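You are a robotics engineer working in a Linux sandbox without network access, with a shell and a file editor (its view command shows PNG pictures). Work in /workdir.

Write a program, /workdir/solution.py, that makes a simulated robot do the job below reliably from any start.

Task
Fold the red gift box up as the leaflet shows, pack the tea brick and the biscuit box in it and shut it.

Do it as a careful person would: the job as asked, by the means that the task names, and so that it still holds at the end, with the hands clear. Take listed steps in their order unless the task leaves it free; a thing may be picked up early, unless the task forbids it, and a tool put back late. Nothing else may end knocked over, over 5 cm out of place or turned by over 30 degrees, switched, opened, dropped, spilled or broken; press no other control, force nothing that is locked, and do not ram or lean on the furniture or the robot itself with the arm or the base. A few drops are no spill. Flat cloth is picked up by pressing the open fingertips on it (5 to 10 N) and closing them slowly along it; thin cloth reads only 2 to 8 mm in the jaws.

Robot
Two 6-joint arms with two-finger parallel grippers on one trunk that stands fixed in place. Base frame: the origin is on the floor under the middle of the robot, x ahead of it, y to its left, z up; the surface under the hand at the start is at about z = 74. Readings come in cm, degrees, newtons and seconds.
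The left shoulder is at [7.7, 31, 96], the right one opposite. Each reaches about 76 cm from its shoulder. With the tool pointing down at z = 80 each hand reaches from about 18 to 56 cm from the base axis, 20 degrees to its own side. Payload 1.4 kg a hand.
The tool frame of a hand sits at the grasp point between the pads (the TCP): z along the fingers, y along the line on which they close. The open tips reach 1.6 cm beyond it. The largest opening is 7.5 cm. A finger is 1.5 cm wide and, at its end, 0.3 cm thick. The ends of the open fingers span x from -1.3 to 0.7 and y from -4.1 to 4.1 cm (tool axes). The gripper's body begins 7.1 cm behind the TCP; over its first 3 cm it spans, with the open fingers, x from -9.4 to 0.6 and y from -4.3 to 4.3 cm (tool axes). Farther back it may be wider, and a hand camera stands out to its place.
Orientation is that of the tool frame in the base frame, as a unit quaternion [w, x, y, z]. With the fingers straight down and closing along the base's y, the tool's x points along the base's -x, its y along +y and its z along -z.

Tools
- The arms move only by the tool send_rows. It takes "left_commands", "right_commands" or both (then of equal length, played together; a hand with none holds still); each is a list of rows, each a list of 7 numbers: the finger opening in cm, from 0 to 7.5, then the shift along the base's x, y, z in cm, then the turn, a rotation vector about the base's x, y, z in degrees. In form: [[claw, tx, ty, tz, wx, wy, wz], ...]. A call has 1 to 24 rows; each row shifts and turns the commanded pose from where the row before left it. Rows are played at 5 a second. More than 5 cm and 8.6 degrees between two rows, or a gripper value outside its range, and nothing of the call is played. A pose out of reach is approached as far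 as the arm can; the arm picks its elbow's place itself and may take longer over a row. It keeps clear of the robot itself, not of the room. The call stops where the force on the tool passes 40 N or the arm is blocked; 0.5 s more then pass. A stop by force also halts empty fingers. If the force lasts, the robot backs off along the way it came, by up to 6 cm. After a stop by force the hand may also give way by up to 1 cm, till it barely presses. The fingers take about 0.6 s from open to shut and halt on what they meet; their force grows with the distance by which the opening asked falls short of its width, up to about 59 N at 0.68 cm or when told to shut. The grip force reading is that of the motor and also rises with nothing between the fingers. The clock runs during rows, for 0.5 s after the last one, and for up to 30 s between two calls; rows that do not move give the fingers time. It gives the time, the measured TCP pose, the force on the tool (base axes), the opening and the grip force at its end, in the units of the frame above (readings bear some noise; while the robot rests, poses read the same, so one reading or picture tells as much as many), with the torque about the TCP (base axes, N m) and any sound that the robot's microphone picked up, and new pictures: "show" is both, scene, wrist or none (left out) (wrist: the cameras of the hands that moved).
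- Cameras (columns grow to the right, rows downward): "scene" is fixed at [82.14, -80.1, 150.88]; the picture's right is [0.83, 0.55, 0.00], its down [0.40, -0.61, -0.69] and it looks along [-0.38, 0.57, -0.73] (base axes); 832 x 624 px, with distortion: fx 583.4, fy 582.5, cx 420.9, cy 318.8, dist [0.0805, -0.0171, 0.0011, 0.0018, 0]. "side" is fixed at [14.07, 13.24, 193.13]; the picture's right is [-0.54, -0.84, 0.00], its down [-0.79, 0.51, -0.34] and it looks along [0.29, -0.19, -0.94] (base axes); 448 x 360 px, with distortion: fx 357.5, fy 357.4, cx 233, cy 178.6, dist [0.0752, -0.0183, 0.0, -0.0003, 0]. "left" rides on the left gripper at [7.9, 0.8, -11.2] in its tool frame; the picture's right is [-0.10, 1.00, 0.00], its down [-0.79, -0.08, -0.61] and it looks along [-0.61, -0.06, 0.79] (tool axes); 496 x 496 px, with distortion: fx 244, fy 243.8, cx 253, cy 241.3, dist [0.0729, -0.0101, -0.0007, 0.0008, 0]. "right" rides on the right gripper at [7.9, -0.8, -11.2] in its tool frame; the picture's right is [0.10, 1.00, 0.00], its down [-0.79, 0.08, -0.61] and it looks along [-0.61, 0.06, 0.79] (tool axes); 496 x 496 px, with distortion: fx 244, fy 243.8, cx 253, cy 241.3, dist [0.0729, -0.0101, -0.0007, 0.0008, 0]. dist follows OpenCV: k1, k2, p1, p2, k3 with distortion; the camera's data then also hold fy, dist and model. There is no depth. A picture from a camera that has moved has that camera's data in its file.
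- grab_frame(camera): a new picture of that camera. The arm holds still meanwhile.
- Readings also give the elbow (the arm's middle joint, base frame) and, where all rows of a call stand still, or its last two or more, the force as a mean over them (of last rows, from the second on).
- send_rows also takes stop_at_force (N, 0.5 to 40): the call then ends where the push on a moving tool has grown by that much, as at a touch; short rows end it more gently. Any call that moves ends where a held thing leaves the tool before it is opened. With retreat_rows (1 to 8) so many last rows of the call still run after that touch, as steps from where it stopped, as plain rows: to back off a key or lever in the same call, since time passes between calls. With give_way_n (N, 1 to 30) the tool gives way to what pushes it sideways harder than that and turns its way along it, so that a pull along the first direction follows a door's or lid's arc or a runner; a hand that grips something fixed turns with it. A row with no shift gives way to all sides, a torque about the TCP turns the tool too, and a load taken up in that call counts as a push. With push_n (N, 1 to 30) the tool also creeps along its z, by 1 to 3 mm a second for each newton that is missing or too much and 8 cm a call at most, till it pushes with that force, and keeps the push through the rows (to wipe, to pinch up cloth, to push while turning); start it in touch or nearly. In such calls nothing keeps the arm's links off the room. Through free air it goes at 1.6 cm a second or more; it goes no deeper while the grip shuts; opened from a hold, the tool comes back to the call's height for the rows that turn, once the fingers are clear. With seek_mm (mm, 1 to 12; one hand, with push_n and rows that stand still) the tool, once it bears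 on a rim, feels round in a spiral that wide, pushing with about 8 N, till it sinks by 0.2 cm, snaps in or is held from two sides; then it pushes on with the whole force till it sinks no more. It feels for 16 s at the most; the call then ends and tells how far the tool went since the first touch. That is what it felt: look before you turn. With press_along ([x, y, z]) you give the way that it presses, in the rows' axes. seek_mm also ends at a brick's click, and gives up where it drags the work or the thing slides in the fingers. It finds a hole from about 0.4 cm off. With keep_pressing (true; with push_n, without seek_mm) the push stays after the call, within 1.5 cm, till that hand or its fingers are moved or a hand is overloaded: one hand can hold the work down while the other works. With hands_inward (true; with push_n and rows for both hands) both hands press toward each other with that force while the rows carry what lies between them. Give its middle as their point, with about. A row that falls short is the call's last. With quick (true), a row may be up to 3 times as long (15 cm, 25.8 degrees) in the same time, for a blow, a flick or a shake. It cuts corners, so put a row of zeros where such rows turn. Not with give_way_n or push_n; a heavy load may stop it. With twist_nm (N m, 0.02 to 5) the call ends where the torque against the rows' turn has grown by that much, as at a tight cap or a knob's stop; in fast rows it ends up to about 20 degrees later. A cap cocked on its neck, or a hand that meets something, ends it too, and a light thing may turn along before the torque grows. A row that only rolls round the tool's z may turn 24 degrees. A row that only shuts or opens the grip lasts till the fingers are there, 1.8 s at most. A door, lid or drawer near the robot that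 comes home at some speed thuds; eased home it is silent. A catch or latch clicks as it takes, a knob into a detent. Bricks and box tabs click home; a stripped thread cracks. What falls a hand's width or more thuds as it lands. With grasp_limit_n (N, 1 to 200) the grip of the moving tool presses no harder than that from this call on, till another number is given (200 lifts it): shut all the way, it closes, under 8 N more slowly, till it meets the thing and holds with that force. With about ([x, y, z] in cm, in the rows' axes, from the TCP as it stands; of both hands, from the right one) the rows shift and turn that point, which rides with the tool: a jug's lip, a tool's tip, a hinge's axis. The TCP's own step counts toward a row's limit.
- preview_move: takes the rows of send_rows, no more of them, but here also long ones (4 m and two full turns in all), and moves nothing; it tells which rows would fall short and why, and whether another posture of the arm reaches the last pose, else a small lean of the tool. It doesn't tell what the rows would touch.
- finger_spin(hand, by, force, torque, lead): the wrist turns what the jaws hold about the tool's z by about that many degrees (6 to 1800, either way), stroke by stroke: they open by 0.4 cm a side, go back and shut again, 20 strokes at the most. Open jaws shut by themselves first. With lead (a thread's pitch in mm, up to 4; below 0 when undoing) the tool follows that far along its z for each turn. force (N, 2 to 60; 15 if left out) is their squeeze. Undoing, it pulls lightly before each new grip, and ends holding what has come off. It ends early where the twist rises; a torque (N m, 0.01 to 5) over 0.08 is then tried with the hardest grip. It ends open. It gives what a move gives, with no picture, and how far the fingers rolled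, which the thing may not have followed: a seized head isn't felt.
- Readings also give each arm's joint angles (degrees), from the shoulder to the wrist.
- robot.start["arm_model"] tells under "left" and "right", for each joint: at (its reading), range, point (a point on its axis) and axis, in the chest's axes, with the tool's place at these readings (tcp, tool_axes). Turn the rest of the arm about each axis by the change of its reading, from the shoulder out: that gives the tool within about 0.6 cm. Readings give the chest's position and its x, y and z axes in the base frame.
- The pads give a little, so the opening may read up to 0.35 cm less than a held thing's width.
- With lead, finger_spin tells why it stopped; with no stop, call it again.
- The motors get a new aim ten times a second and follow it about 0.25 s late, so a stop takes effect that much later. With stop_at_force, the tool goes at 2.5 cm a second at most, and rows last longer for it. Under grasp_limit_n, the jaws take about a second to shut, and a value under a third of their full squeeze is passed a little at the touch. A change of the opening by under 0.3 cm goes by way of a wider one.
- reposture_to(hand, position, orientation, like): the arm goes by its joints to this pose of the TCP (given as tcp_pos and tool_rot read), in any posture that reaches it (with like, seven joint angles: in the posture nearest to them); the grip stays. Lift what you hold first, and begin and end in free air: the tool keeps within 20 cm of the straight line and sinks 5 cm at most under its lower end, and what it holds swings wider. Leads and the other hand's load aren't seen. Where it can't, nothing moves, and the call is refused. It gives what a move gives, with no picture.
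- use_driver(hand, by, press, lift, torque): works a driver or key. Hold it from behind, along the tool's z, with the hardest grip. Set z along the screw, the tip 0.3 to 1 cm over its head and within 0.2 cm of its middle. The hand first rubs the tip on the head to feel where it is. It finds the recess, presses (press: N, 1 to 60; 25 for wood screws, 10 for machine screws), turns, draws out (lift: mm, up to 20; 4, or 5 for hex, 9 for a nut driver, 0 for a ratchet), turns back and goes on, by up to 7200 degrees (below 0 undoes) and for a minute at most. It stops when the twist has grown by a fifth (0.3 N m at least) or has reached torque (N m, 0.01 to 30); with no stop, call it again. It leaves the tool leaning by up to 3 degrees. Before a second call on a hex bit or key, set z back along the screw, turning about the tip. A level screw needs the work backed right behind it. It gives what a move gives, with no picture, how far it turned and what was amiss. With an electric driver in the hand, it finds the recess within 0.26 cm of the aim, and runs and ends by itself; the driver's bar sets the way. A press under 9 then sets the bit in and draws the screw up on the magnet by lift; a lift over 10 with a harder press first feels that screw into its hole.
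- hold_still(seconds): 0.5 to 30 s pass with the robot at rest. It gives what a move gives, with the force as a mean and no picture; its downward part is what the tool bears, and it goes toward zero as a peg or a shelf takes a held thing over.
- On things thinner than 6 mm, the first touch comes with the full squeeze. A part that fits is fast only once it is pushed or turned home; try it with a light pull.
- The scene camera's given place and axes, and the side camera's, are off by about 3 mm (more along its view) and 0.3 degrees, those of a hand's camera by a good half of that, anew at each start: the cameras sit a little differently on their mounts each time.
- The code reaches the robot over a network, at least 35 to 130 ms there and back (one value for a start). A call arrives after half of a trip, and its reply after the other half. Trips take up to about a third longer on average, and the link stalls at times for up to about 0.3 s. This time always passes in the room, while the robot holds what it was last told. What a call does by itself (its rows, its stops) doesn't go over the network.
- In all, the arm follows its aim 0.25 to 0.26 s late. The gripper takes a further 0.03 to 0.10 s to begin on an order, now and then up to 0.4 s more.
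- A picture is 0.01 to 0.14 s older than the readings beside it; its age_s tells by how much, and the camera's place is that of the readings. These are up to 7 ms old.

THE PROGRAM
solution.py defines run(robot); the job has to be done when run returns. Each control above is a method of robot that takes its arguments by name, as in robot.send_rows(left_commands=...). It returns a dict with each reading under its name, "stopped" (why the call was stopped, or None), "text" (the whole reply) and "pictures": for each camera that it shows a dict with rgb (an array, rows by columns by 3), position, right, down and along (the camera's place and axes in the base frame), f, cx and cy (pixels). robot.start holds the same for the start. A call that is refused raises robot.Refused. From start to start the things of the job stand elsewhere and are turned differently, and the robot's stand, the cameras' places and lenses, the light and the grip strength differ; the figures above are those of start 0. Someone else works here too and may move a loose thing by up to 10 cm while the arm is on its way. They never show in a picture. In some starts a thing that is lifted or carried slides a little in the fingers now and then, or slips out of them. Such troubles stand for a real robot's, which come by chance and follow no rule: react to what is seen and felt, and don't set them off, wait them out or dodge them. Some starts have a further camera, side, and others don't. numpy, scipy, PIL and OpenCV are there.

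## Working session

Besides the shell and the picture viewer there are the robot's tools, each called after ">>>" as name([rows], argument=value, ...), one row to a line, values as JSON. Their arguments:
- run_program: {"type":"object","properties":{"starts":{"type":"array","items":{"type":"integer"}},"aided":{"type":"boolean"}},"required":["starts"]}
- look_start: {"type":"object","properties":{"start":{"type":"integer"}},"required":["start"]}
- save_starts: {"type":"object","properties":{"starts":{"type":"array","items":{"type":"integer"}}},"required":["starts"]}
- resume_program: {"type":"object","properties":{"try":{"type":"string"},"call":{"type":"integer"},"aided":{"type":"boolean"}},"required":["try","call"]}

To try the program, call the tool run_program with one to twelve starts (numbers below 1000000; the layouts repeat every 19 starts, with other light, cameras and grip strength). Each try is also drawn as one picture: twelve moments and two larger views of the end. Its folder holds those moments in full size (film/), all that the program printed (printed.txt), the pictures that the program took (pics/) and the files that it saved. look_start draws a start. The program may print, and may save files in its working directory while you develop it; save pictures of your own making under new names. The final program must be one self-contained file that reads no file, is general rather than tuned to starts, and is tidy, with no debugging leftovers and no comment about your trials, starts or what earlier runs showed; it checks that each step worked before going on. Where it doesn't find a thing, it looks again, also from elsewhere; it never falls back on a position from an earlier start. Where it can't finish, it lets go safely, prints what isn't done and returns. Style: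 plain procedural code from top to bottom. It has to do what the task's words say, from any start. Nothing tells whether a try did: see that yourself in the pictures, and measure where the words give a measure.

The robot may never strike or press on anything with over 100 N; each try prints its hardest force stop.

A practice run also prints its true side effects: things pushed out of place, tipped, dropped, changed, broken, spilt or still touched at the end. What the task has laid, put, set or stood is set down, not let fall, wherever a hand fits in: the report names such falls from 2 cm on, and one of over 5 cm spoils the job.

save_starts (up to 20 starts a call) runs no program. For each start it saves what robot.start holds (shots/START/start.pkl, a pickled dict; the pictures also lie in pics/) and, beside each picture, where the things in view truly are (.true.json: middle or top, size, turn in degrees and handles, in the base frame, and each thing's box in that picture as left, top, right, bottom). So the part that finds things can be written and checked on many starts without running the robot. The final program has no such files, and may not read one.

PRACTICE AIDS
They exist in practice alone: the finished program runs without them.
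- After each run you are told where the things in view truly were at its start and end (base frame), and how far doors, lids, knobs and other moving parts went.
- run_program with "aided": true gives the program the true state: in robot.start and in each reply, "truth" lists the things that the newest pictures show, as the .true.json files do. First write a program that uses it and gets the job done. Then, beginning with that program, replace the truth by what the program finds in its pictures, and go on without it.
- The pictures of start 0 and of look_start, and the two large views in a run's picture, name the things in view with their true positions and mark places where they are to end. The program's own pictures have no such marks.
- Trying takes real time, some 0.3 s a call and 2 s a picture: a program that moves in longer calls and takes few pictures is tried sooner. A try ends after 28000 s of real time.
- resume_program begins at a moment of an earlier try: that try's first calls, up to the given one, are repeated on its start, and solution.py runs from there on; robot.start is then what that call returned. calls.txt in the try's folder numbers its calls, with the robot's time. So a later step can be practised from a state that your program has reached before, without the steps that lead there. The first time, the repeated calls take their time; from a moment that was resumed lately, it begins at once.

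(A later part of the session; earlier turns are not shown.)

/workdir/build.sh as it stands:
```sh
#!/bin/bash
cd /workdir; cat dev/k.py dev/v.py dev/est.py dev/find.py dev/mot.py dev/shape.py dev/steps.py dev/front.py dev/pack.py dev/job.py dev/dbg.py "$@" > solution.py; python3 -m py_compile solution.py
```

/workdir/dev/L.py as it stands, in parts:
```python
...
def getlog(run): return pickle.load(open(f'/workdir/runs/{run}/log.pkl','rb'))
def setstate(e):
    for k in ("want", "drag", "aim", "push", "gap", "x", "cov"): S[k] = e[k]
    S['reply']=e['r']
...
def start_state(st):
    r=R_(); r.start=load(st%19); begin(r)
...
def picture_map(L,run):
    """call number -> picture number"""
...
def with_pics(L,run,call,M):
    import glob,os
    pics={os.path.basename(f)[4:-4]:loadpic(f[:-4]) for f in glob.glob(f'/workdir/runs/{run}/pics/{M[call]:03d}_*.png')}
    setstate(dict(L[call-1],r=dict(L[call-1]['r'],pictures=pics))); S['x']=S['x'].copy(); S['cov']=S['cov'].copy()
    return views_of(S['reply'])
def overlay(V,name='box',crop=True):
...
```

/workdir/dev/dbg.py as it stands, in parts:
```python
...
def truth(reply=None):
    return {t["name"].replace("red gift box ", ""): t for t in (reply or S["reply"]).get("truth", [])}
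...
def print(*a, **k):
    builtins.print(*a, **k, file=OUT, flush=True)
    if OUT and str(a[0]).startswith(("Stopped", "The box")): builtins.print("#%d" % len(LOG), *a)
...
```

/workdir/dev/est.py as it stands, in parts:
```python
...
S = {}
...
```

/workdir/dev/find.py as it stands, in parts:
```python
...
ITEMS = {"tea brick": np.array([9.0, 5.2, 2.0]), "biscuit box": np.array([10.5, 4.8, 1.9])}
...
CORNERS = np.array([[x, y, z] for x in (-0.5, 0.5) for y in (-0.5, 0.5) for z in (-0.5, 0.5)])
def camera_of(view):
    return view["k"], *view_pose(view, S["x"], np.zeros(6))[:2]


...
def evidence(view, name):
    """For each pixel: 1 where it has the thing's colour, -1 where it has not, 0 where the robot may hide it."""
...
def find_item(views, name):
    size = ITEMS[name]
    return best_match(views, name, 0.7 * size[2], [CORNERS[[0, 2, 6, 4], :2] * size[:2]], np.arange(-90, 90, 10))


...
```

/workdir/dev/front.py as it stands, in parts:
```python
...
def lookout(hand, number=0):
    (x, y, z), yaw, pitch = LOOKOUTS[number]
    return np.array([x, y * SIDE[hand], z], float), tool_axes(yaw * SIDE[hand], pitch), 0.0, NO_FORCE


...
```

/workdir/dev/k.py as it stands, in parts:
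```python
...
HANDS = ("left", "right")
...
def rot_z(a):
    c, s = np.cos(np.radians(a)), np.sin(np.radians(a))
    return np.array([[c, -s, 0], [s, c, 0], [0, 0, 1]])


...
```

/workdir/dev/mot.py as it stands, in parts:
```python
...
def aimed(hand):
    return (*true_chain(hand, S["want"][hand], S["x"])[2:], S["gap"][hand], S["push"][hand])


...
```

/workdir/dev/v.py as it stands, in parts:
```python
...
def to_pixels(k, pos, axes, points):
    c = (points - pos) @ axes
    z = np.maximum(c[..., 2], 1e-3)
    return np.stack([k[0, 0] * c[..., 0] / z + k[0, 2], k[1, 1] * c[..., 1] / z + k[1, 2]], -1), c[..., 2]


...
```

```bash
cd /workdir
awk '/== crease_back_wall/{f=1} f' runs/063_start56/log.txt | cut -c1-220; echo; awk '/== roll left/{f=1} /== crease_wing left/{exit} f' runs/063_start57/log.txt | cut -c1-220; echo; tail -12 runs/063_start58/log.txt | cut -c1-200
```

```text
== crease_back_wall left #171 t=368
   pinch back ear 21.0 LBe=90 RFe=90 F=86 RBe=92 Rt=5 Lt=3 LFe=90 
 #179 l [8.2 9.3 3.9] [-0.1  0.1 -0.1] [-2. -0.  0.] F [6. 0. 1.] g0.21 LBe=90 RFe=90 F=86 RBe=92 B=19 Rt=5 LFe=90 Lt=3
 #180 l [6.9 9.3 4.4] [-0.   0.  -0.1] [-2. -0. -1.] F [ 5. -0.  3.] g0.21 LBe=90 RFe=90 F=86 RBe=92 LFe=90 B=37 Lt=3 Rt=5 Li=12
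 #181 l [5.5 9.3 4.5] [-0.1  0.  -0.2] [-2. -0. -2.] F [5. 1. 1.] g0.21 LBe=90 RFe=90 F=86 LFe=90 RBe=92 Lt=3 B=56 Rt=5 Li=12
   free LBe=90 RFe=90 F=86 RBe=92 B=25 LFe=90 Rt=5 Lt=3 Li=12 
   pinch back ear 19.0 LBe=90 RFe=90 F=86 RBe=92 B=25 Rt=5 LFe=90 Lt=3 
 #187 l [6.6 9.5 4.5] [ 0.1 -0.1 -0. ] [-2.  0. -2.] F [ 7. -1.  2.] g0.19 LBe=90 RFe=90 F=86 RBe=92 B=42 LFe=90 Rt=5 Lt=3
 #188 l [5.3 9.3 4.5] [0.2 0.1 0. ] [-2.  0. -3.] F [ 5. -1.  3.] g0.19 LBe=90 RFe=90 F=86 RBe=92 LFe=90 B=58 Lt=3 Rt=5 Li=12
 #189 l [4.1 9.3 4.1] [0.2 0.1 0.1] [-1.  0. -4.] F [ 3. -1.  3.] g0.19 LBe=90 RFe=90 RBe=92 LFe=90 F=86 Lt=3 B=75 Rt=5 Li=12
 #190 l [3.  9.3 3.4] [ 0.1  0.1 -0. ] [ 1. -0. -4.] F [1. 1. 8.] g0.19 LBe=90 RFe=90 LFe=90 RBe=92 F=86 Lt=3 B=92 Rt=5 Li=12
   free LBe=90 RFe=90 F=86 RBe=92 LFe=90 B=46 Lt=3 Rt=5 
   doubt back 46.0 0.0 -198.3 -359.8 -472.0 -566.6 Ri=10 Li=12 Rt=5 RFe=90 Lt=3 LFe=90 RBe=92 LBe=90 
#195 look 0.89 [38.1 11.6 -1.8] ([38.6, 11.1], -2.0, 0) F 88/? B 46/? LFe 93/90 LBe 93/90 Lt 3/3 Li 14/12 RFe 87/90 RBe 95/92 Rt 3/5 Ri 12/10
== bend_side right #195 t=418
 #204 r [-1.3 -7.9  8.9] [-0.1  0.5 -0.2] [-0.  4. -5.] F [-2. -5.  6.] g0.00 Ri=28 Rt=31 LFe=90 F=86 RFe=91 Ro=90 LBe=90 RBe=97 B=46 Lt=3 Li=12
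 #205 r [-1.3 -6.4  9. ] [-0.1 -0.7 -0.6] [-0.  1. -3.] F [-2. -6.  4.] g0.00 Ri=28 Rt=36 LFe=90 RFe=108 F=86 Ro=91 LBe=90 RBe=100 B=46 Lt=3 Li=12
   doubt right outer 50.0 0.0 -9.6 -66.9 -155.9 -273.7 Ri=14 Rt=18 Li=12 Ro=50 LFe=90 Lt=3 RFe=92 LBe=90 RBe=93 
#209 look 0.83 [38.  11.6 -1.9] ([38.6, 11.1], -2.0, 0) F 88/? B 47/? LFe 93/90 LBe 93/90 Lt 3/3 Li 14/12 RFe 87/92 RBe 95/93 Ro 50/50 Rt 14/18 Ri 15/14
== roll right #209 t=446
   pinch back ear 19.0 B=46 Ri=14 Rt=18 Ro=50 
 #213 l [5.1 9.3 4.5] [-0.2  0.  -0.2] [-2. -0. -3.] F [ 4. -1.  3.] g0.19 B=60 Ri=14 Rt=18 Ro=50
 #214 l [4.1 9.3 4.1] [-0.2  0.  -0.2] [-0.  0. -4.] F [ 1. -1.  4.] g0.19 B=74 Ri=14 Rt=18
 #215 l [3.1 9.3 3.6] [-0.2  0.1 -0.2] [ 1.  0. -4.] F [-0. -1.  5.] g0.19 B=88 Ri=14 Rt=18
#216 look 0.29 [37.8 11.7 -1.5] ([38.3, 11.0], -2.0, 0) F 88/85 B 89/89 LFe 93/90 LBe 93/89 Lt 3/3 Li 14/12 RFe 87/? RBe 95/? Ro 50/? Rt 14/18 Ri 15/14
#216 look 0.02 [40.2  4.8  9.1] ([38.3, 11.0], -2.0, 0) F 88/85 B 89/89 LFe 93/90 LBe 93/89 Lt 3/3 Li 14/12 RFe 87/? RBe 95/? Ro 50/? Rt 14/18 Ri 15/14
right side wall: the box is not to be made out
#222 look 0.05 [39.8  4.8  8.6] ([36.5, 7.0], 18.0, 42) F 88/78 B 89/? LFe 93/92 LBe 93/89 Lt 3/3 Li 14/12 RFe 87/91 RBe 95/93 Ro 91/49 Rt 90/18 Ri 90/13
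#222 look 0.09 [39.1  7.9 27.7] ([36.5, 7.0], 18.0, 42) F 88/78 B 92/? LFe 93/92 LBe 93/89 Lt 3/3 Li 14/12 RFe 87/91 RBe 95/93 Ro 90/49 Rt 90/18 Ri 90/13
Stopped: the box is not to be made out. Not done: rolling the side walls, packing the goods, shutting the lid.

== roll left #231 t=494
 #236 l [-1.2 11.3  7.3] [-0.1 -0.4 -0.3] [-0. -4. -5.] F [2. 3. 4.] g7.45 Lt=29 Li=32 Lo=90
 #238 l [-0.4  8.   3.5] [-0.1 -0.  -0. ] [ 0. -1. -2.] F [-3.  3.  5.] g3.89 Li=40 Lt=99 Lo=90 B=88
 #240 l [-0.5  8.3  1.7] [-0.1 -0.  -0.2] [-0. -1. -2.] F [0. 0. 3.] g3.16 Li=58 Lo=90 Lt=99 B=87
 #243 l [-0.4  9.5  1.4] [-0.2 -0.1  0.1] [ 0.  0. -2.] F [ 0. -1. -0.] g0.88 Lo=90 Li=109 Lt=71
 #244 l [-0.4  9.5  1.4] [-0.3 -0.  -0. ] [  0.   0. -13.] F [-0.  0. 12.] g0.88 Lo=90 Li=109 Lt=71
 #245 l [-0.4  9.5  1.4] [-0.3 -0.   0. ] [ 0.  0. -3.] F [-0.  1. -0.] g1.24 Lo=90 Li=110 Lt=69
 #246 l [-0.4  9.5  1.4] [-0.4  0.  -0.1] [  0.   0. -13.] F [ 0.  0. 11.] g0.87 Lo=90 Li=109 Lt=71
 #247 l [-0.4  9.5  1.4] [-0.4 -0.  -0.1] [ 0.  0. -3.] F [-1.  1.  0.] g1.31 Lo=90 Li=109 Lt=69
 #248 l [-0.4  9.5  1.4] [-0.5  0.  -0.1] [  0.   0. -13.] F [ 0.  1. 12.] g0.84 Lo=90 Li=109 Lt=71
 #249 l [-0.4  9.5  1.4] [-0.4 -0.  -0.1] [ 0.  0. -3.] F [-0.  1.  1.] g1.24 Lo=90 Li=109 Lt=69
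 #252 l [-0.4  9.5  7.1] [-0.5  0.1 -0.2] [  0.   0. -14.] F [-6.  1. 22.] g0.02 Lt=70 Li=109 Lo=90
left side wall: the left wall's tabs did not click
#259 look 0.81 [37.6  9.1 -2.5] ([36.9, 8.6], -2.0, 0) F 88/? B 89/? LFe 88/90 LBe 94/90 Lo 91/90 Lt 90/70 Li 90/109 RFe 83/90 RBe 94/90 Ro 90/90 Rt 90/82 Ri 90/98
#259 look 0.81 [37.5  9.1 -2.6] ([36.9, 8.6], -2.0, 0) F 88/? B 88/? LFe 88/90 LBe 94/90 Lo 91/90 Lt 90/70 Li 90/109 RFe 82/90 RBe 94/90 Ro 90/90 Rt 90/82 Ri 90/98
#262 look 0.83 [37.5  9.1 -2.6] ([36.9, 8.6], -2.0, 0) F 88/? B 88/? LFe 87/90 LBe 94/90 Lo 91/90 Lt 90/70 Li 90/109 RFe 81/90 RBe 94/90 Ro 90/90 Rt 90/82 Ri 90/98
== pack tea brick #262 t=553
#263 tea brick 0.90 [46.2 47.3 -0.4] [ 0.6  0.7 -0.4]
 #265 l [ 6.9 38.6  0.9] [-0.  -0.2 -0.1] [0. 0. 0.] F [1. 0. 1.] g7.50 F=87 B=87
 #267 l [ 7.  38.5  2.4] [-0.7 -0.4 -0.8] [0. 0. 0.] F [ 0. -1. -3.] g5.16 F=87 B=87
#269 look 0.92 [37.4  9.1 -2.4] ([36.9, 8.6], -2.0, 0) F 88/87 B 88/87 LFe 87/90 LBe 94/90 Lo 91/90 Lt 90/70 Li 90/109 RFe 81/? RBe 94/? Ro 90/? Rt 90/82 Ri 90/98
   in hand 0.2 0.0 -0.1 0.7 70.4 F=87 B=87 
 #271 l [0.4 2.8 5.1] [-0.4  0.3 -0.4] [0. 0. 0.] F [ 1. -1.  1.] g5.16 F=87 B=87
 #274 l [0.9 3.  1.3] [-0.4  0.2 -0.2] [ 0.  0. -2.] F [-2.  0.  5.] g5.16 F=87 B=87
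#277 look 0.85 [37.5  9.1 -2.4] ([36.9, 8.6], -2.0, 0) F 88/? B 88/? LFe 87/90 LBe 94/90 Lo 91/90 Lt 90/70 Li 90/109 RFe 81/90 RBe 94/90 Ro 90/90 Rt 90/82 Ri 90/98
tea brick (array([-0.01,  2.74,  1.3 ]), -3.0, 0)
== pack biscuit box #277 t=581
#278 biscuit box 0.83 [ 44.8 -42.8   0.2] [0.3 0.4 0.2]
 #280 r [  9.5 -51.5   0.9] [-0.4  0.1 -0.4] [0. 0. 0.] F [-0. -0.  1.] g7.46 F=87 B=87
 #282 r [  9.5 -51.5   2.4] [-0.7  0.2 -0.6] [0. 0. 0.] F [-2.  1. -2.] g4.60 F=87 B=87
#284 look 0.83 [37.3  9.1 -2.6] ([36.9, 8.6], -2.0, 0) F 88/87 B 88/87 LFe 87/? LBe 94/? Lo 91/? Lt 90/70 Li 90/109 RFe 81/90 RBe 94/90 Ro 90/90 Rt 90/82 Ri 90/98
   in hand 0.9 0.1 -0.1 -0.5 76.3 F=87 B=87 
 #286 r [-0.4 -3.4  5.1] [-0.4 -0.3 -0.4] [0. 0. 0.] F [ 0. -1.  1.] g4.60 F=87 B=87
 #289 r [ 0.5 -3.4  1.3] [-0.5 -0.2 -0.4] [ 0.  0. -2.] F [-1.  0.  4.] g4.60 F=87 B=87
#292 look 0.84 [37.5  9.1 -2.7] ([36.9, 8.6], -2.0, 0) F 88/? B 88/? LFe 87/90 LBe 94/90 Lo 91/90 Lt 90/70 Li 90/109 RFe 81/90 RBe 94/90 Ro 90/90 Rt 90/82 Ri 90/98
biscuit box (array([-0.06, -4.03,  1.2 ]), 178.0, 0)

   round tea brick 61.0 71.5 -23.5 40.0  
   round tea brick 62.4 71.5 -23.5 40.0  
tea brick: an item lies out of reach
   round tea brick 60.8 71.5 -23.5 40.0  
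   round tea brick 62.5 71.5 -23.5 40.0  
tea brick: an item lies out of reach
   round tea brick 61.1 71.5 -23.5 40.0  
   round tea brick 63.3 71.5 -23.5 40.0  
tea brick: an item lies out of reach
   round tea brick 60.9 71.5 -23.5 40.0  
   round tea brick 63.4 71.5 -23.5 40.0  
Stopped: an item lies out of reach. Not done: laying out the blank, folding the walls and ears, rolling the side walls, packing the goods, shutting the lid.
```

```bash
cd /workdir; for r in 48 49 50 51 52 53 54 55 56 57 58 59; do echo "--- $r: $(grep -c '== pry' runs/063_start$r/log.txt) pries, $(grep -c ' ends ' runs/063_start$r/log.txt) slides"; grep -v "^ \|^#\|^==\|^tea brick (\|^biscuit box (" runs/063_start$r/log.txt | cut -c1-150; grep "^==" runs/063_start$r/log.txt | awk '{print $2,$3}' | sed 's/#.*//' | uniq -c | awk '$1>1'; grep "^tea brick (\|^biscuit box (" runs/063_start$r/log.txt | tr '\n' ' '; echo; done
```

```text
--- 48: 3 pries, 8 slides
The box is folded, packed and shut.
      2 pry inner
tea brick (array([1.11, 3.27, 1.3 ]), -3.0, 0) biscuit box (array([ 0.26, -3.58,  1.2 ]), 178.0, 0) 
--- 49: 4 pries, 8 slides
tea brick: the fingers missed the tea brick
The box is folded, packed and shut.
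      3 pry inner
tea brick (array([1.06, 3.12, 1.3 ]), -2.0, 0) biscuit box (array([ 0.39, -3.76,  1.2 ]), 179.0, 0) 
--- 50: 2 pries, 2 slides
The box is folded, packed and shut.
tea brick (array([0.48, 2.92, 1.3 ]), 178.0, 0) biscuit box (array([ 0.08, -3.87,  1.2 ]), 178.0, 0) 
--- 51: 2 pries, 3 slides
The box is folded, packed and shut.
tea brick (array([0.6 , 2.62, 1.3 ]), 179.0, 0) biscuit box (array([ 0.07, -4.13,  1.2 ]), -180.0, 0) 
--- 52: 2 pries, 2 slides
The box is folded, packed and shut.
tea brick (array([0.84, 2.9 , 1.3 ]), 175.0, 0) biscuit box (array([ 0.09, -3.83,  1.2 ]), 176.0, 0) 
--- 53: 2 pries, 2 slides
The box is folded, packed and shut.
tea brick (array([0.51, 2.62, 1.3 ]), -2.0, 0) biscuit box (array([ 0.06, -3.94,  1.2 ]), -1.0, 0) 
--- 54: 3 pries, 3 slides
biscuit box: the fingers missed the biscuit box
The box is folded, packed and shut.
      2 pry inner
tea brick (array([1.1 , 3.27, 1.3 ]), -4.0, 0) biscuit box (array([ 0.37, -3.46,  1.2 ]), -3.0, 0) 
--- 55: 2 pries, 4 slides
biscuit box: the fingers missed the biscuit box
The box is folded, packed and shut.
tea brick (array([1.25, 3.17, 1.3 ]), -3.0, 0) biscuit box (array([ 0.92, -3.31,  1.2 ]), -3.0, 0) 
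--- 56: 2 pries, 4 slides
right side wall: the box is not to be made out
Stopped: the box is not to be made out. Not done: rolling the side walls, packing the goods, shutting the lid.

--- 57: 2 pries, 3 slides
left side wall: the left wall's tabs did not click
Stopped: the lid does not go all the way down. Not done: shutting the lid.
tea brick (array([-0.01,  2.74,  1.3 ]), -3.0, 0) biscuit box (array([-0.06, -4.03,  1.2 ]), 178.0, 0) 
--- 58: 0 pries, 0 slides
tea brick: an item lies out of reach
tea brick: an item lies out of reach
tea brick: an item lies out of reach
Stopped: an item lies out of reach. Not done: laying out the blank, folding the walls and ears, rolling the side walls, packing the goods, shutting th

--- 59: 2 pries, 2 slides
The box is folded, packed and shut.
tea brick (array([0.05, 3.15, 1.3 ]), -2.0, 0) biscuit box (array([-0.09, -3.47,  1.2 ]), 178.0, 0) 
```

```bash
cd /workdir; for r in 48 49 54; do echo "--- $r"; awk '/== pry inner/{f=1} /== crease_back_ear/{exit} f' runs/063_start$r/log.txt | grep -v shares | cut -c1-150; done
```

```text
--- 48
== pry inner #33 t=75
   ends 8.3 15.0 12.0 11.0  
#34 look 0.82 [30.7 -0.3 25.6] ([30.7, 0.0], 26.0, 0) 
   span -0.5 -0.1 -0.2  
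   span -0.5 -0.1 -0.2  
   span -0.7 -0.1 -0.2  
   span -0.7 -0.2 -0.3  
#43 look 0.97 [36.4 10.2  1.2] ([36.5, 10.4], 1.0, 0) 
   ends 8.3 15.0 2.0 1.0  
#44 look 0.93 [36.4 10.2  1.2] ([36.5, 10.4], 1.0, 0) 
   span -1.0 -0.1 -0.2  
#50 look 0.98 [37.2 11.2  1.9] ([37.2, 11.4], 2.0, 0) 
   ends 8.3 15.0 2.0 1.0  
#51 look 0.94 [37.2 11.2  1.9] ([37.2, 11.4], 2.0, 0) 
   span -0.7 -0.1 -0.3  
#57 look 0.95 [37.9 10.3 -1.7] ([37.9, 10.5], -2.0, 0) 
   pry 7.0 19.3  
#65 look 0.98 [38.6  7.8  0.6] ([38.6, 8.1], 1.0, 0) Lt 3/-0 Rt 3/-0
== pry inner #65 t=127
   ends 8.3 15.0 3.0 2.0  
#66 look 0.95 [38.6  7.8  0.7] ([38.6, 8.1], 1.0, 0) Lt 3/-0 Rt 3/-0
   span -0.8 -0.1 -0.2  
#72 look 0.96 [38.3 10.2  0.1] ([38.4, 10.5], 0.0, 0) Lt 3/-0 Rt 3/-0
   ends 8.3 15.0 2.0 1.0  
#73 look 0.96 [38.3 10.2  0.2] ([38.4, 10.5], 0.0, 0) Lt 3/-0 Rt 3/-0
   span -0.8 -0.2 -0.1  
#79 look 0.98 [38.1 11.6  0.2] ([38.2, 11.8], 0.0, 0) Lt 3/0 Rt 3/-0
   pry 9.5 7.2 Ri=1 Li=2 Rt=1 Lt=2 Ro=2 Lo=3 
   pry 16.8 17.9 Li=6 Ri=6 Lt=6 Rt=6 Lo=2 Ro=2 
   pry 24.7 28.5 Li=10 Ri=12 Lt=10 Rt=12 Lo=2 Ro=2 
   pry 33.3 36.7 Li=15 Ri=19 Lt=17 Rt=18 
   pry 41.8 44.8 Li=24 Ri=28 Lt=18 Rt=18 
   pry 47.7 45.4 Li=31 Ri=29 Rt=18 Lt=18 
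#92 look 0.97 [38.7 11.7  0.3] ([38.7, 11.9], 0.0, 0) Lt 3/5 Li 14/11 Rt 3/5 Ri 14/11
== pry back ear #92 t=168
   ends 8.3 15.0 2.0 1.0 Ri=11 Li=11 Rt=5 Lt=5 
#93 look 0.94 [38.7 11.6  0.2] ([38.7, 11.9], 0.0, 0) Lt 3/5 Li 14/11 Rt 3/5 Ri 14/11
   span -0.8 -0.1 -0.2 Lt=5 Rt=5 Li=11 Ri=11 
#99 look 0.95 [38.4 10.1  1. ] ([38.4, 10.4], 1.0, 0) Lt 3/5 Li 14/11 Rt 3/5 Ri 14/11
   ends 8.3 15.0 2.0 1.0 Rt=5 Li=11 Ri=11 Lt=5 
#100 look 0.91 [38.4 10.1  1. ] ([38.4, 10.4], 1.0, 0) Lt 3/5 Li 14/11 Rt 3/5 Ri 14/11
   span -0.8 -0.1 -0.1 Rt=5 Lt=5 Ri=11 Li=11 
#106 look 0.96 [38.  12.  -0.3] ([38.0, 12.3], 0.0, 0) Lt 3/5 Li 14/11 Rt 3/5 Ri 14/11
   ends 8.3 15.0 2.0 1.0 Ri=11 Rt=5 Lt=5 Li=11 
#107 look 0.93 [38.  12.  -0.3] ([38.0, 12.3], 0.0, 0) Lt 3/5 Li 14/11 Rt 3/5 Ri 14/11
   span -0.7 -0.1 -0.2 Rt=5 Lt=5 Ri=11 Li=11 
#113 look 0.96 [38.4 11.3  0.4] ([38.3, 11.6], 0.0, 0) Lt 3/5 Li 14/11 Rt 3/5 Ri 14/11
   pry 6.1 14.7 LBe=4 RBe=14 Lt=5 Rt=5 Li=11 Ri=11 
   pry 17.4 25.9 LBe=15 RBe=26 Lt=5 Rt=5 Li=11 Ri=11 
   pry 24.9 19.0 RBe=18 LBe=23 Rt=5 Lt=5 Ri=11 Li=11 
   pry 34.2 41.5 LBe=32 RBe=40 Lt=5 Rt=5 Li=11 Ri=11 
#124 look 0.95 [38.5 11.2 -0.4] ([38.4, 11.4], 0.0, 0) LBe 13/13 Lt 3/5 Li 14/11 RBe 18/18 Rt 3/5 Ri 14/11
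--- 49
== pry inner #33 t=74
   ends 8.3 15.0 8.0 7.0  
#34 look 0.91 [36.9  5.3 13.4] ([37.1, 5.5], 13.0, 0) 
   span -0.7 0.1 -0.3  
   span -0.8 0.1 -0.5  
   span -0.9 0.0 -0.5  
#42 look 0.96 [37.2  9.5  5.7] ([37.4, 9.6], 6.0, 0) 
   ends 8.3 15.0 3.0 2.0  
#43 look 0.93 [37.2  9.5  5.7] ([37.4, 9.6], 6.0, 0) 
   span -0.8 0.0 -0.4  
#49 look 0.98 [37.4 11.1  2.9] ([37.7, 11.3], 3.0, 0) 
   ends 8.3 15.0 2.0 1.0 LBe=1 
#50 look 0.92 [37.4 11.1  2.9] ([37.7, 11.3], 3.0, 0) 
   span -0.4 0.1 -0.4  
#56 look 0.97 [37.9 11.5  1.3] ([38.1, 11.7], 1.0, 0) 
   pry 6.8 19.9  
#64 look 0.96 [38.6  9.   3.4] ([38.8, 9.1], 3.0, 0) Lt 3/-0 Rt 3/0
== pry inner #64 t=123
   ends 8.3 15.0 2.0 1.0  
#65 look 0.94 [38.6  8.9  3.4] ([38.8, 9.1], 3.0, 0) Lt 3/-0 Rt 3/0
   span -0.8 0.0 -0.3  
#71 look 0.98 [38.2 10.5  2.7] ([38.4, 10.7], 3.0, 0) Lt 3/-0 Rt 3/0 Ri -3/0
   ends 8.3 15.0 2.0 1.0  
#72 look 0.94 [38.2 10.5  2.7] ([38.4, 10.7], 3.0, 0) Lt 3/-0 Rt 3/0 Ri -3/0
   span -0.7 0.0 -0.3  
#78 look 0.97 [38.  11.5  0.9] ([38.2, 11.7], 1.0, 0) Lt 3/0 Rt 3/0 Ri -3/0
   pry 5.8 12.2  
#86 look 0.96 [38.4 10.   0.8] ([38.6, 10.2], 1.0, 0) Lt 3/-0 Rt 3/-0
== pry inner #86 t=156
   ends 8.3 15.0 2.0 1.0  
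#87 look 0.95 [38.4 10.   0.8] ([38.6, 10.2], 1.0, 0) Lt 3/-0 Rt 3/-0 Ri -3/-0
   span -0.8 0.0 -0.4  
#93 look 0.97 [38.2 11.2  0.8] ([38.4, 11.4], 1.0, 0) Lt 3/-0 Rt 3/-0 Ri -3/-0
   pry 6.3 5.3 Lt=1 Ro=1 Lo=2 
   pry 15.2 17.1 Li=5 Ri=6 Lt=5 Rt=7 Lo=2 Ro=2 
   pry 22.8 28.4 Li=10 Ri=13 Lt=10 Rt=13 Lo=2 
   pry 31.8 35.6 Li=16 Ri=18 Lt=16 Rt=18 
   pry 41.0 45.6 Li=26 Ri=29 Lt=16 Rt=18 
   pry 48.6 45.6 Ri=30 Li=33 Rt=18 Lt=16 
#106 look 0.98 [38.9 10.8  0.2] ([39.1, 11.0], 0.0, 0) Lt 3/3 Li 13/12 Rt 3/4 Ri 13/11
== pry back ear #106 t=185
   ends 8.3 15.0 2.0 1.0 Li=12 Ri=11 Lt=3 Rt=4 
#107 look 0.94 [38.9 10.8  0.2] ([39.1, 11.0], 0.0, 0) Lt 3/3 Li 14/12 Rt 3/4 Ri 13/11
   span -0.8 0.1 -0.3 Rt=4 Lt=3 Ri=11 Li=12 
#113 look 0.97 [37.8 12.4 -3.3] ([38.0, 12.6], -3.0, 0) Lt 3/3 Li 14/12 Rt 3/4 Ri 13/11
   ends 8.3 15.0 2.0 1.0 Lt=3 Li=12 Ri=11 Rt=4 
#114 look 0.93 [37.8 12.5 -3.4] ([38.0, 12.6], -3.0, 0) Lt 3/3 Li 14/12 Rt 3/4 Ri 13/11
   span -0.7 0.1 -0.4 Rt=4 Lt=3 Ri=11 Li=12 
#120 look 0.98 [38.4 11.4 -0.5] ([38.6, 11.5], -1.0, 0) Lt 3/3 Li 14/12 Rt 3/4 Ri 12/11
   pry 5.7 17.4 LBe=4 RBe=17 Rt=4 Lt=3 Ri=11 Li=12 
   pry 15.3 24.2 LBe=13 RBe=24 Rt=4 Lt=3 Ri=11 Li=12 
   pry 25.0 24.4 LBe=23 RBe=22 Rt=4 Lt=3 Ri=11 Li=12 
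   pry 30.8 38.0 LBe=29 RBe=36 Rt=4 Lt=3 Ri=11 Li=12 
   pry 35.5 36.4 LBe=34 RBe=36 Rt=4 Lt=3 Ri=11 Li=12 
#132 look 0.98 [38.7 11.1 -0.7] ([38.9, 11.3], -1.0, 0) LBe 12/13 Lt 3/3 Li 14/12 RBe 15/15 Rt 3/4 Ri 12/11
--- 54
== pry inner #41 t=95
   ends 8.3 15.0 12.0 11.0  
#42 look 0.87 [34.9 -1.1 11.8] ([35.0, -1.1], 12.0, 0) 
   span -0.5 -0.2 0.0  
   span -0.5 -0.2 -0.0  
   span -0.6 -0.2 -0.0  
   span -0.6 -0.3 -0.0  
#51 look 0.93 [37.9 11.1 -3. ] ([38.0, 11.1], -3.0, 0) 
   ends 8.3 15.0 2.0 1.0  
#52 look 0.90 [37.9 11.1 -3.1] ([38.0, 11.1], -3.0, 0) 
   span -0.7 -0.3 0.0 LBe=1 
#58 look 0.95 [38.  11.5 -1.1] ([38.1, 11.4], -1.0, 0) 
   pry 8.1 9.6 Ri=2 Li=2 Rt=2 Lt=2 Ro=2 Lo=2 LBe=1 
   pry 16.0 18.7 Li=6 Ri=7 Lt=6 Rt=7 Lo=2 Ro=2 LBe=1 
   pry 25.1 27.2 Li=11 Ri=14 Lt=11 Rt=14 Lo=1 LBe=1 
   pry 33.1 36.1 Li=17 Ri=19 Lt=16 Rt=16 LBe=1 
   pry 29.8 33.3 Li=1 Ri=3 LBe=1 
#70 look 0.93 [38.6 10.6 -1.1] ([38.7, 10.5], -1.0, 0) Lt 3/0 Rt 3/1 Ri 1/3
== pry inner #70 t=143
   pry 7.6 11.7 Li=5 Ri=8 Lt=4 Rt=6 LBe=1 
   pry 15.8 20.5 Li=9 Ri=13 Lt=9 Rt=10 LBe=1 
   pry 24.1 28.5 Li=14 Ri=17 Lt=13 Rt=14 LBe=1 
   pry 33.2 37.1 Li=18 Ri=24 Lt=17 Rt=17 LBe=1 
   pry 40.3 46.3 Li=26 Ri=35 Lt=18 Rt=17 LBe=1 
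   pry 49.4 44.8 Ri=35 Li=36 Rt=16 Lt=18 LBe=1 
#83 look 0.93 [39.1 10.6 -1. ] ([39.2, 10.5], -1.0, 0) Lt 3/5 Li 17/14 Rt 3/4 Ri 16/15
== pry back ear #83 t=162
   ends 8.3 15.0 2.0 1.0 Li=14 Ri=15 Lt=5 Rt=4 LBe=1 
#84 look 0.87 [39.1 10.5 -1. ] ([39.2, 10.5], -1.0, 0) Lt 3/5 Li 17/14 Rt 3/4 Ri 16/15
   span -0.7 -0.2 0.1 LBe=1 Rt=4 Lt=5 Ri=15 Li=14 
#90 look 0.90 [38.6 11.1 -0.7] ([38.7, 11.0], -1.0, 0) Lt 3/5 Li 16/14 Rt 3/4 Ri 16/15
   pry 5.3 12.5 LBe=5 RBe=12 Lt=5 Rt=4 Li=14 Ri=15 
   pry 15.0 25.9 LBe=15 RBe=25 Lt=5 Rt=4 Li=14 Ri=15 
   pry 25.1 18.4 RBe=17 LBe=25 Rt=4 Lt=5 Ri=15 Li=14 
   pry 29.6 44.2 LBe=30 RBe=43 Lt=5 Rt=4 Li=14 Ri=15 
   pry 38.7 40.2 LBe=39 RBe=40 Lt=5 Rt=4 Li=14 Ri=15 
#102 look 0.93 [38.7 11.  -1.3] ([38.8, 11.0], -1.0, 0) LBe 15/16 Lt 3/5 Li 16/14 RBe 13/14 Rt 3/4 Ri 16/15
```

```bash
cd /workdir; cat > /tmp/v1.py <<'E'
exec(open('/workdir/dev/L.py').read())
run=sys.argv[1]; call=int(sys.argv[2]); name=sys.argv[3]
start_state(int(run.split('start')[1])); L=getlog(run); M=picture_map(L,run)
V=with_pics(L,run,call,M)
if len(sys.argv)>4: S['x']=L[call-2]['x'].copy()
ims=overlay(V,name,crop=(name=='box'))
ims=[cv2.resize(i,(int(i.shape[1]*700/i.shape[0]),700),interpolation=cv2.INTER_AREA) for i in ims]
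cv2.imwrite('/tmp/o.png',np.hstack(ims)[...,::-1])
for v in V: print(v['name'],v['level'],v['warm level'],v['wood'])
E
python3 /tmp/v1.py 063_start56 216 box prev; cp /tmp/o.png /tmp/o1.png; grep -n "round tea" runs/063_start58/log.txt | head -4; python3 /tmp/v1.py 063_start58 13 "tea brick"
```

```text
left 0.32360873 0.17903408 [  0.12   0.2  149.29]
scene 0.35792997 0.24700236 [ 0.14  0.27 61.28]
19:   round tea brick 61.0 71.5 -23.5 40.0  
20:   round tea brick 62.4 71.5 -23.5 40.0  
22:   round tea brick 60.8 71.5 -23.5 40.0  
23:   round tea brick 62.5 71.5 -23.5 40.0  Traceback (most recent call last):
  File "/tmp/v1.py", line 4, in <module>
    V=with_pics(L,run,call,M)
  File "<string>", line 33, in with_pics
KeyError: 13
```

View /tmp/o1.png

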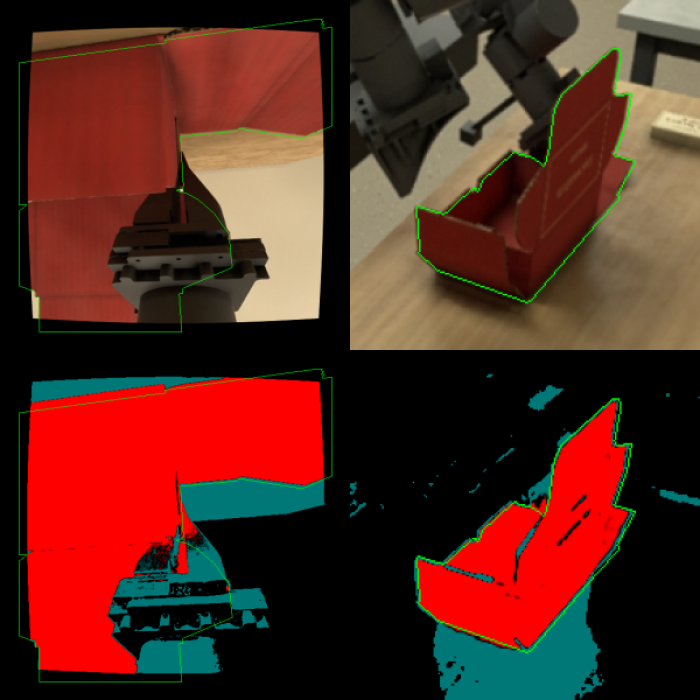

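```bash
cd /workdir; sed -n 15,22p runs/063_start58/log.txt; ls runs/063_start58/pics | tail -30 | tr '\n' ' '; python3 /tmp/v1.py 063_start58 12 "tea brick"
```

```text
#9 look 0.91 [42.6  9.3 26.9] ([42.6, 9.1], 27.0, 0) 
   shares 99.0 81.5  
#10 look 0.95 [42.6  9.3 26.9] ([42.6, 9.1], 27.0, 0) 
   shares 99.0 92.0  
   round tea brick 61.0 71.5 -23.5 40.0  
   round tea brick 62.4 71.5 -23.5 40.0  
tea brick: an item lies out of reach
   round tea brick 60.8 71.5 -23.5 40.0  
017_left.json 017_left.png 017_right.json 017_right.png 017_scene.json 017_scene.png 020_left.json 020_left.png 020_right.json 020_right.png 020_scene.json 020_scene.png 021_left.json 021_left.png 021_right.json 021_right.png 021_scene.json 021_scene.png 024_left.json 024_left.png 024_right.json 024_right.png 024_scene.json 024_scene.png 025_left.json 025_left.png 025_right.json 025_right.png 025_scene.json 025_scene.png Traceback (most recent call last):
  File "/tmp/v1.py", line 4, in <module>
    V=with_pics(L,run,call,M)
  File "<string>", line 33, in with_pics
KeyError: 12
```

```bash
cd /workdir; cat > /tmp/v2.py <<'E'
exec(open('/workdir/dev/L.py').read())
run=sys.argv[1]; name=sys.argv[2]
start_state(int(run.split('start')[1])); L=getlog(run); M=picture_map(L,run); print(M)
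c=[c for c in sorted(M) if c>=int(sys.argv[3])][0]
V=with_pics(L,run,c,M)
ims=overlay(V,name,crop=False)
ims=[cv2.resize(i,(int(i.shape[1]*800/i.shape[0]),800),interpolation=cv2.INTER_AREA) for i in ims]
cv2.imwrite('/tmp/o.png',np.hstack(ims)[...,::-1])
for v in V: print(v['name'],v['level'],v['warm level'],v['wood'])
E
python3 /tmp/v2.py 063_start58 "tea brick" 12
```

```text
{7: 7, 8: 8, 9: 9, 10: 10, 11: 16, 18: 17, 24: 20, 25: 21}
scene 0.27300784 0.11620383 [ 0.1   0.19 96.41]
left 0.28874934 0.12388055 [  0.14   0.2  127.33]
right 0.30877104 0.12566257 [ 0.14  0.2  97.5 ]
```

View /tmp/o.png

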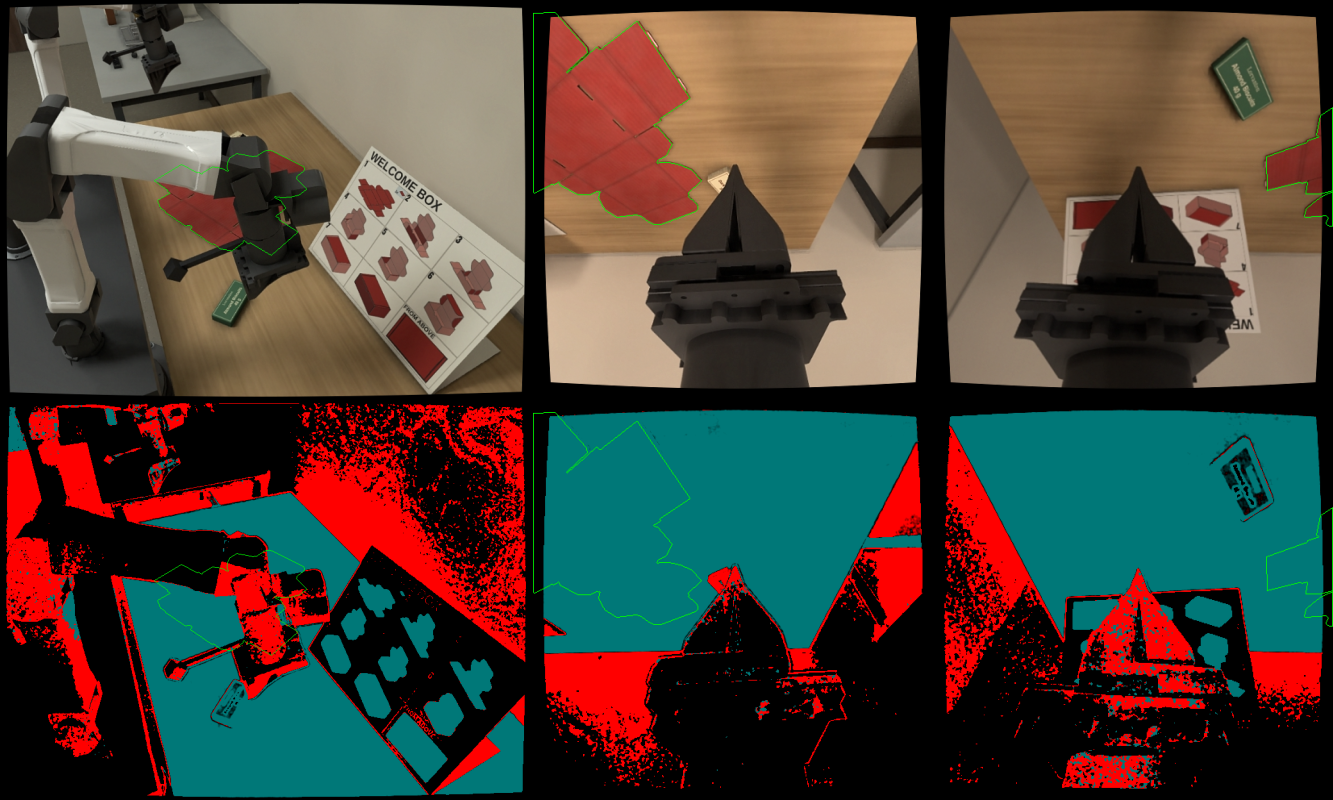

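```bash
cd /workdir; cat >> dev/L.py <<'E'
def picture_map(L,run):
    import glob,os
    return {n:n for n in sorted({int(os.path.basename(f)[:3]) for f in glob.glob(f'/workdir/runs/{run}/pics/*.png')})[1:]}
def logtext(run): return open(f'/workdir/runs/{run}/log.txt').read()
E
cat > /tmp/v3.py <<'E'
exec(open('/workdir/dev/L.py').read())
import glob,os
for run in sorted(os.path.basename(p) for p in glob.glob('runs/06[0-9]_*')):
    start_state(int(run.split('start')[1])); L=getlog(run); M=picture_map(L,run)
    # lookout calls after the calibration
    out=[]
    for c in M:
        if c>45 or c<9 or c>len(L): continue
        setstate(L[c-1])
        for n in range(4):
            if all(np.linalg.norm(aimed(h)[0]-lookout(h,n)[0])<1 for h in HANDS) and os.path.exists(f'runs/{run}/pics/{c:03d}_scene.png') and os.path.exists(f'runs/{run}/pics/{c:03d}_right.png') and os.path.exists(f'runs/{run}/pics/{c:03d}_left.png'):
                V=with_pics(L,run,c,M); T=truth()
                for name in ITEMS:
                    if name not in T or (name=='tea brick' and abs(T[name]['centre'][1]-47.5)<1.5): continue
                    sc,sp=find_item(V,name); e=np.linalg.norm(sp[:2]-T[name]['centre'][:2])
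                    out.append('%d:%d %s %.2f%s'%(c,n,name[0],sc,'' if e<2 else ' BAD%s'%sp[:2]))
    print(run,*out,sep=' | ')
E
python3 /tmp/v3.py
```

```text
060_start21 | 12:0 t 0.94 | 12:0 b 0.88
060_start22 | 12:0 t 0.93 | 12:0 b 0.95
060_start23 | 12:0 t 0.89 | 12:0 b 0.95
060_start27 | 12:0 t 0.91 | 12:0 b 0.71
060_start32 | 12:0 t 0.93 | 12:0 b 0.95
060_start36 | 12:0 t 0.89 | 12:0 b 0.95
061_start38 | 13:0 t 0.82 | 13:0 b 0.95
061_start39 | 13:0 t 0.90 | 13:0 b 0.95
061_start40 | 13:0 t 0.93 | 13:0 b 0.91
061_start41 | 13:0 t 0.87 | 13:0 b 0.96
061_start42 | 13:0 t 0.93 | 13:0 b 0.94
061_start43 | 13:0 t 0.92 | 13:0 b 0.97
061_start44 | 13:0 t 0.94 | 13:0 b 0.95
061_start45 | 13:0 t 0.87 | 13:0 b 0.96
061_start46 | 13:0 t 0.92 | 13:0 b 0.92
061_start47 | 13:0 t 0.90 | 13:0 b 0.92
062_start22 | 12:0 t 0.93 | 12:0 b 0.95
062_start40 | 12:0 t 0.93 | 12:0 b 0.92
062_start42 | 12:0 t 0.93 | 12:0 b 0.94
062_start44 | 12:0 t 0.94 | 12:0 b 0.96
063_start48 | 12:0 t 0.91 | 12:0 b 0.97
063_start49 | 12:0 t 0.88 | 12:0 b 0.79
063_start50 | 12:0 t 0.89 | 12:0 b 0.97
063_start51 | 12:0 t 0.93 | 12:0 b 0.96
063_start52 | 12:0 t 0.96 | 12:0 b 0.93
063_start53 | 12:0 t 0.92 | 12:0 b 0.93
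063_start54 | 12:0 t 0.94 | 12:0 b 0.92
063_start55 | 12:0 t 0.87 | 12:0 b 0.94
063_start56 | 12:0 t 0.87 | 12:0 b 0.92
063_start57 | 12:0 t 0.86 | 12:0 b 0.95
063_start58 | 12:0 t 0.61 BAD[ 71.5 -23.5] | 12:0 b 0.95 | 13:1 t 0.75 | 13:1 b 0.90 | 16:0 t 0.61 BAD[ 71.5 -23.5] | 16:0 b 0.95 | 17:1 t 0.71 | 17:1 b 0.91 | 20:0 t 0.61 BAD[ 71.5 -23.5] | 20:0 b 0.95 | 21:1 t 0.68 | 21:1 b 0.91 | 24:0 t 0.61 BAD[ 71.5 -23.5] | 24:0 b 0.95 | 25:1 t 0.66 | 25:1 b 0.91
063_start59 | 12:0 t 0.91 | 12:0 b 0.93
```

```bash
cd /workdir; python3 /tmp/v2.py 063_start58 "tea brick" 12
```

```text
{1: 1, 2: 2, 3: 3, 4: 4, 5: 5, 7: 7, 8: 8, 9: 9, 10: 10, 12: 12, 13: 13, 16: 16, 17: 17, 20: 20, 21: 21, 24: 24, 25: 25}
right 0.30795574 0.12337099 [ 0.14  0.19 98.16]
left 0.2918662 0.1256389 [  0.14   0.2  118.03]
scene 0.26777416 0.11322057 [ 0.1   0.19 98.82]
```

View /tmp/o.png

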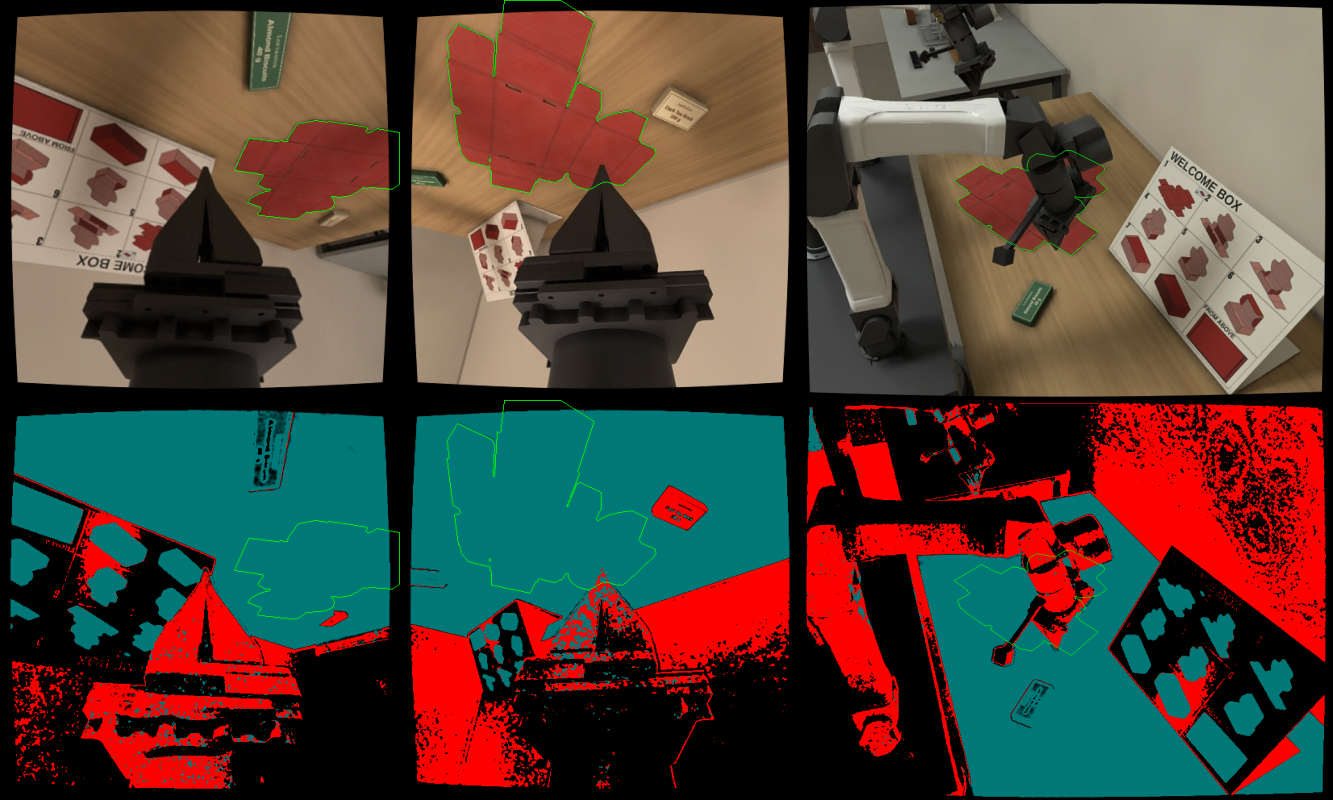

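```bash
cd /workdir; cat > /tmp/v4.py <<'E'
exec(open('/workdir/dev/L.py').read())
import glob,os
# light of tea pixels vs wood, light of robot pixels
for run in sorted(os.path.basename(p) for p in glob.glob('runs/063_*'))+['061_start38','061_start41','061_start45']:
    start_state(int(run.split('start')[1])); L=getlog(run); M=picture_map(L,run); c=13 if run<'062' else 12
    V=with_pics(L,run,c,M); T=truth()['tea brick']; out=[]
    for v in V:
        e=evidence(v,'tea brick'); corners=np.array(T['centre'])+(CORNERS*ITEMS['tea brick']*.85)@rot_z(T['yaw']).T
        uv=to_pixels(*camera_of(v),corners)[0]; m=np.zeros(e.shape,np.uint8); cv2.fillPoly(m,[cv2.convexHull(uv.astype(np.int32))],1)
        k=(m>0)&(e>0.5); l=v['light']/v['wood'][2]
        if v['name'] in HANDS: g=np.percentile(l[330:450,200:300],[50,95])
        else: g=''
        out.append('%s tea%s grip%s'%(v['name'][0],np.round(np.percentile(l[k],[5,25,50]),2) if k.sum()>30 else '-',np.round(g,2) if len(g) else ''))
    print(run,*sorted(out))
E
python3 /tmp/v4.py
```

```text
063_start48 l tea[0.99 1.27 1.4 ] grip[0.26 0.44] r tea[1.06 1.28 1.34] grip[0.19 0.27] s tea[0.81 1.35 1.45] grip
063_start49 l tea[0.26 1.15 1.22] grip[0.26 0.42] r tea[0.15 0.96 1.17] grip[0.22 0.33] s tea[1.   1.19 1.3 ] grip
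063_start50 l tea[0.94 1.14 1.27] grip[0.28 0.43] r tea[0.95 1.16 1.23] grip[0.19 0.28] s tea[1.03 1.2  1.29] grip
063_start51 l tea[1.01 1.24 1.35] grip[0.26 0.44] r tea[0.92 1.17 1.3 ] grip[0.18 0.26] s tea[0.75 1.17 1.32] grip
063_start52 l tea[0.95 1.25 1.4 ] grip[0.26 0.44] r tea[0.75 1.25 1.38] grip[0.18 0.28] s tea[0.76 1.27 1.43] grip
063_start53 l tea[0.93 1.28 1.38] grip[0.26 0.47] r tea[0.89 1.16 1.33] grip[0.2  0.28] s tea[0.91 1.26 1.41] grip
063_start54 l tea[0.85 1.2  1.31] grip[0.21 0.43] r tea[0.79 1.12 1.32] grip[0.2  0.31] s tea[0.89 1.26 1.39] grip
063_start55 l tea[1.09 1.28 1.39] grip[0.3  0.42] r tea[1.13 1.28 1.36] grip[0.21 0.32] s tea[1.05 1.27 1.38] grip
063_start56 l tea[1.13 1.25 1.35] grip[0.29 0.47] r tea[0.89 1.16 1.25] grip[0.18 0.27] s tea[1.13 1.23 1.29] grip
063_start57 l tea[0.91 1.15 1.28] grip[0.26 0.47] r tea[0.93 1.14 1.25] grip[0.17 0.26] s tea[1.07 1.27 1.36] grip
063_start58 l tea[1.   1.15 1.24] grip[0.24 0.43] r tea[0.9  1.08 1.19] grip[0.18 0.28] s tea[0.19 0.29 0.3 ] grip
063_start59 l tea[0.89 1.2  1.39] grip[0.28 0.44] r tea[0.96 1.23 1.37] grip[0.19 0.28] s tea[0.97 1.35 1.51] grip
061_start38 l tea[0.91 1.16 1.28] grip[0.26 0.46] r tea[0.97 1.18 1.28] grip[0.2  0.28] s tea[0.99 1.19 1.3 ] grip
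061_start41 l tea[1.04 1.27 1.37] grip[0.29 0.45] r tea[0.79 1.16 1.28] grip[0.17 0.26] s tea[1.21 1.38 1.47] grip
061_start45 l tea[1.09 1.2  1.28] grip[0.26 0.38] r tea[1.04 1.17 1.22] grip[0.23 0.37] s tea[1.12 1.2  1.25] grip
```

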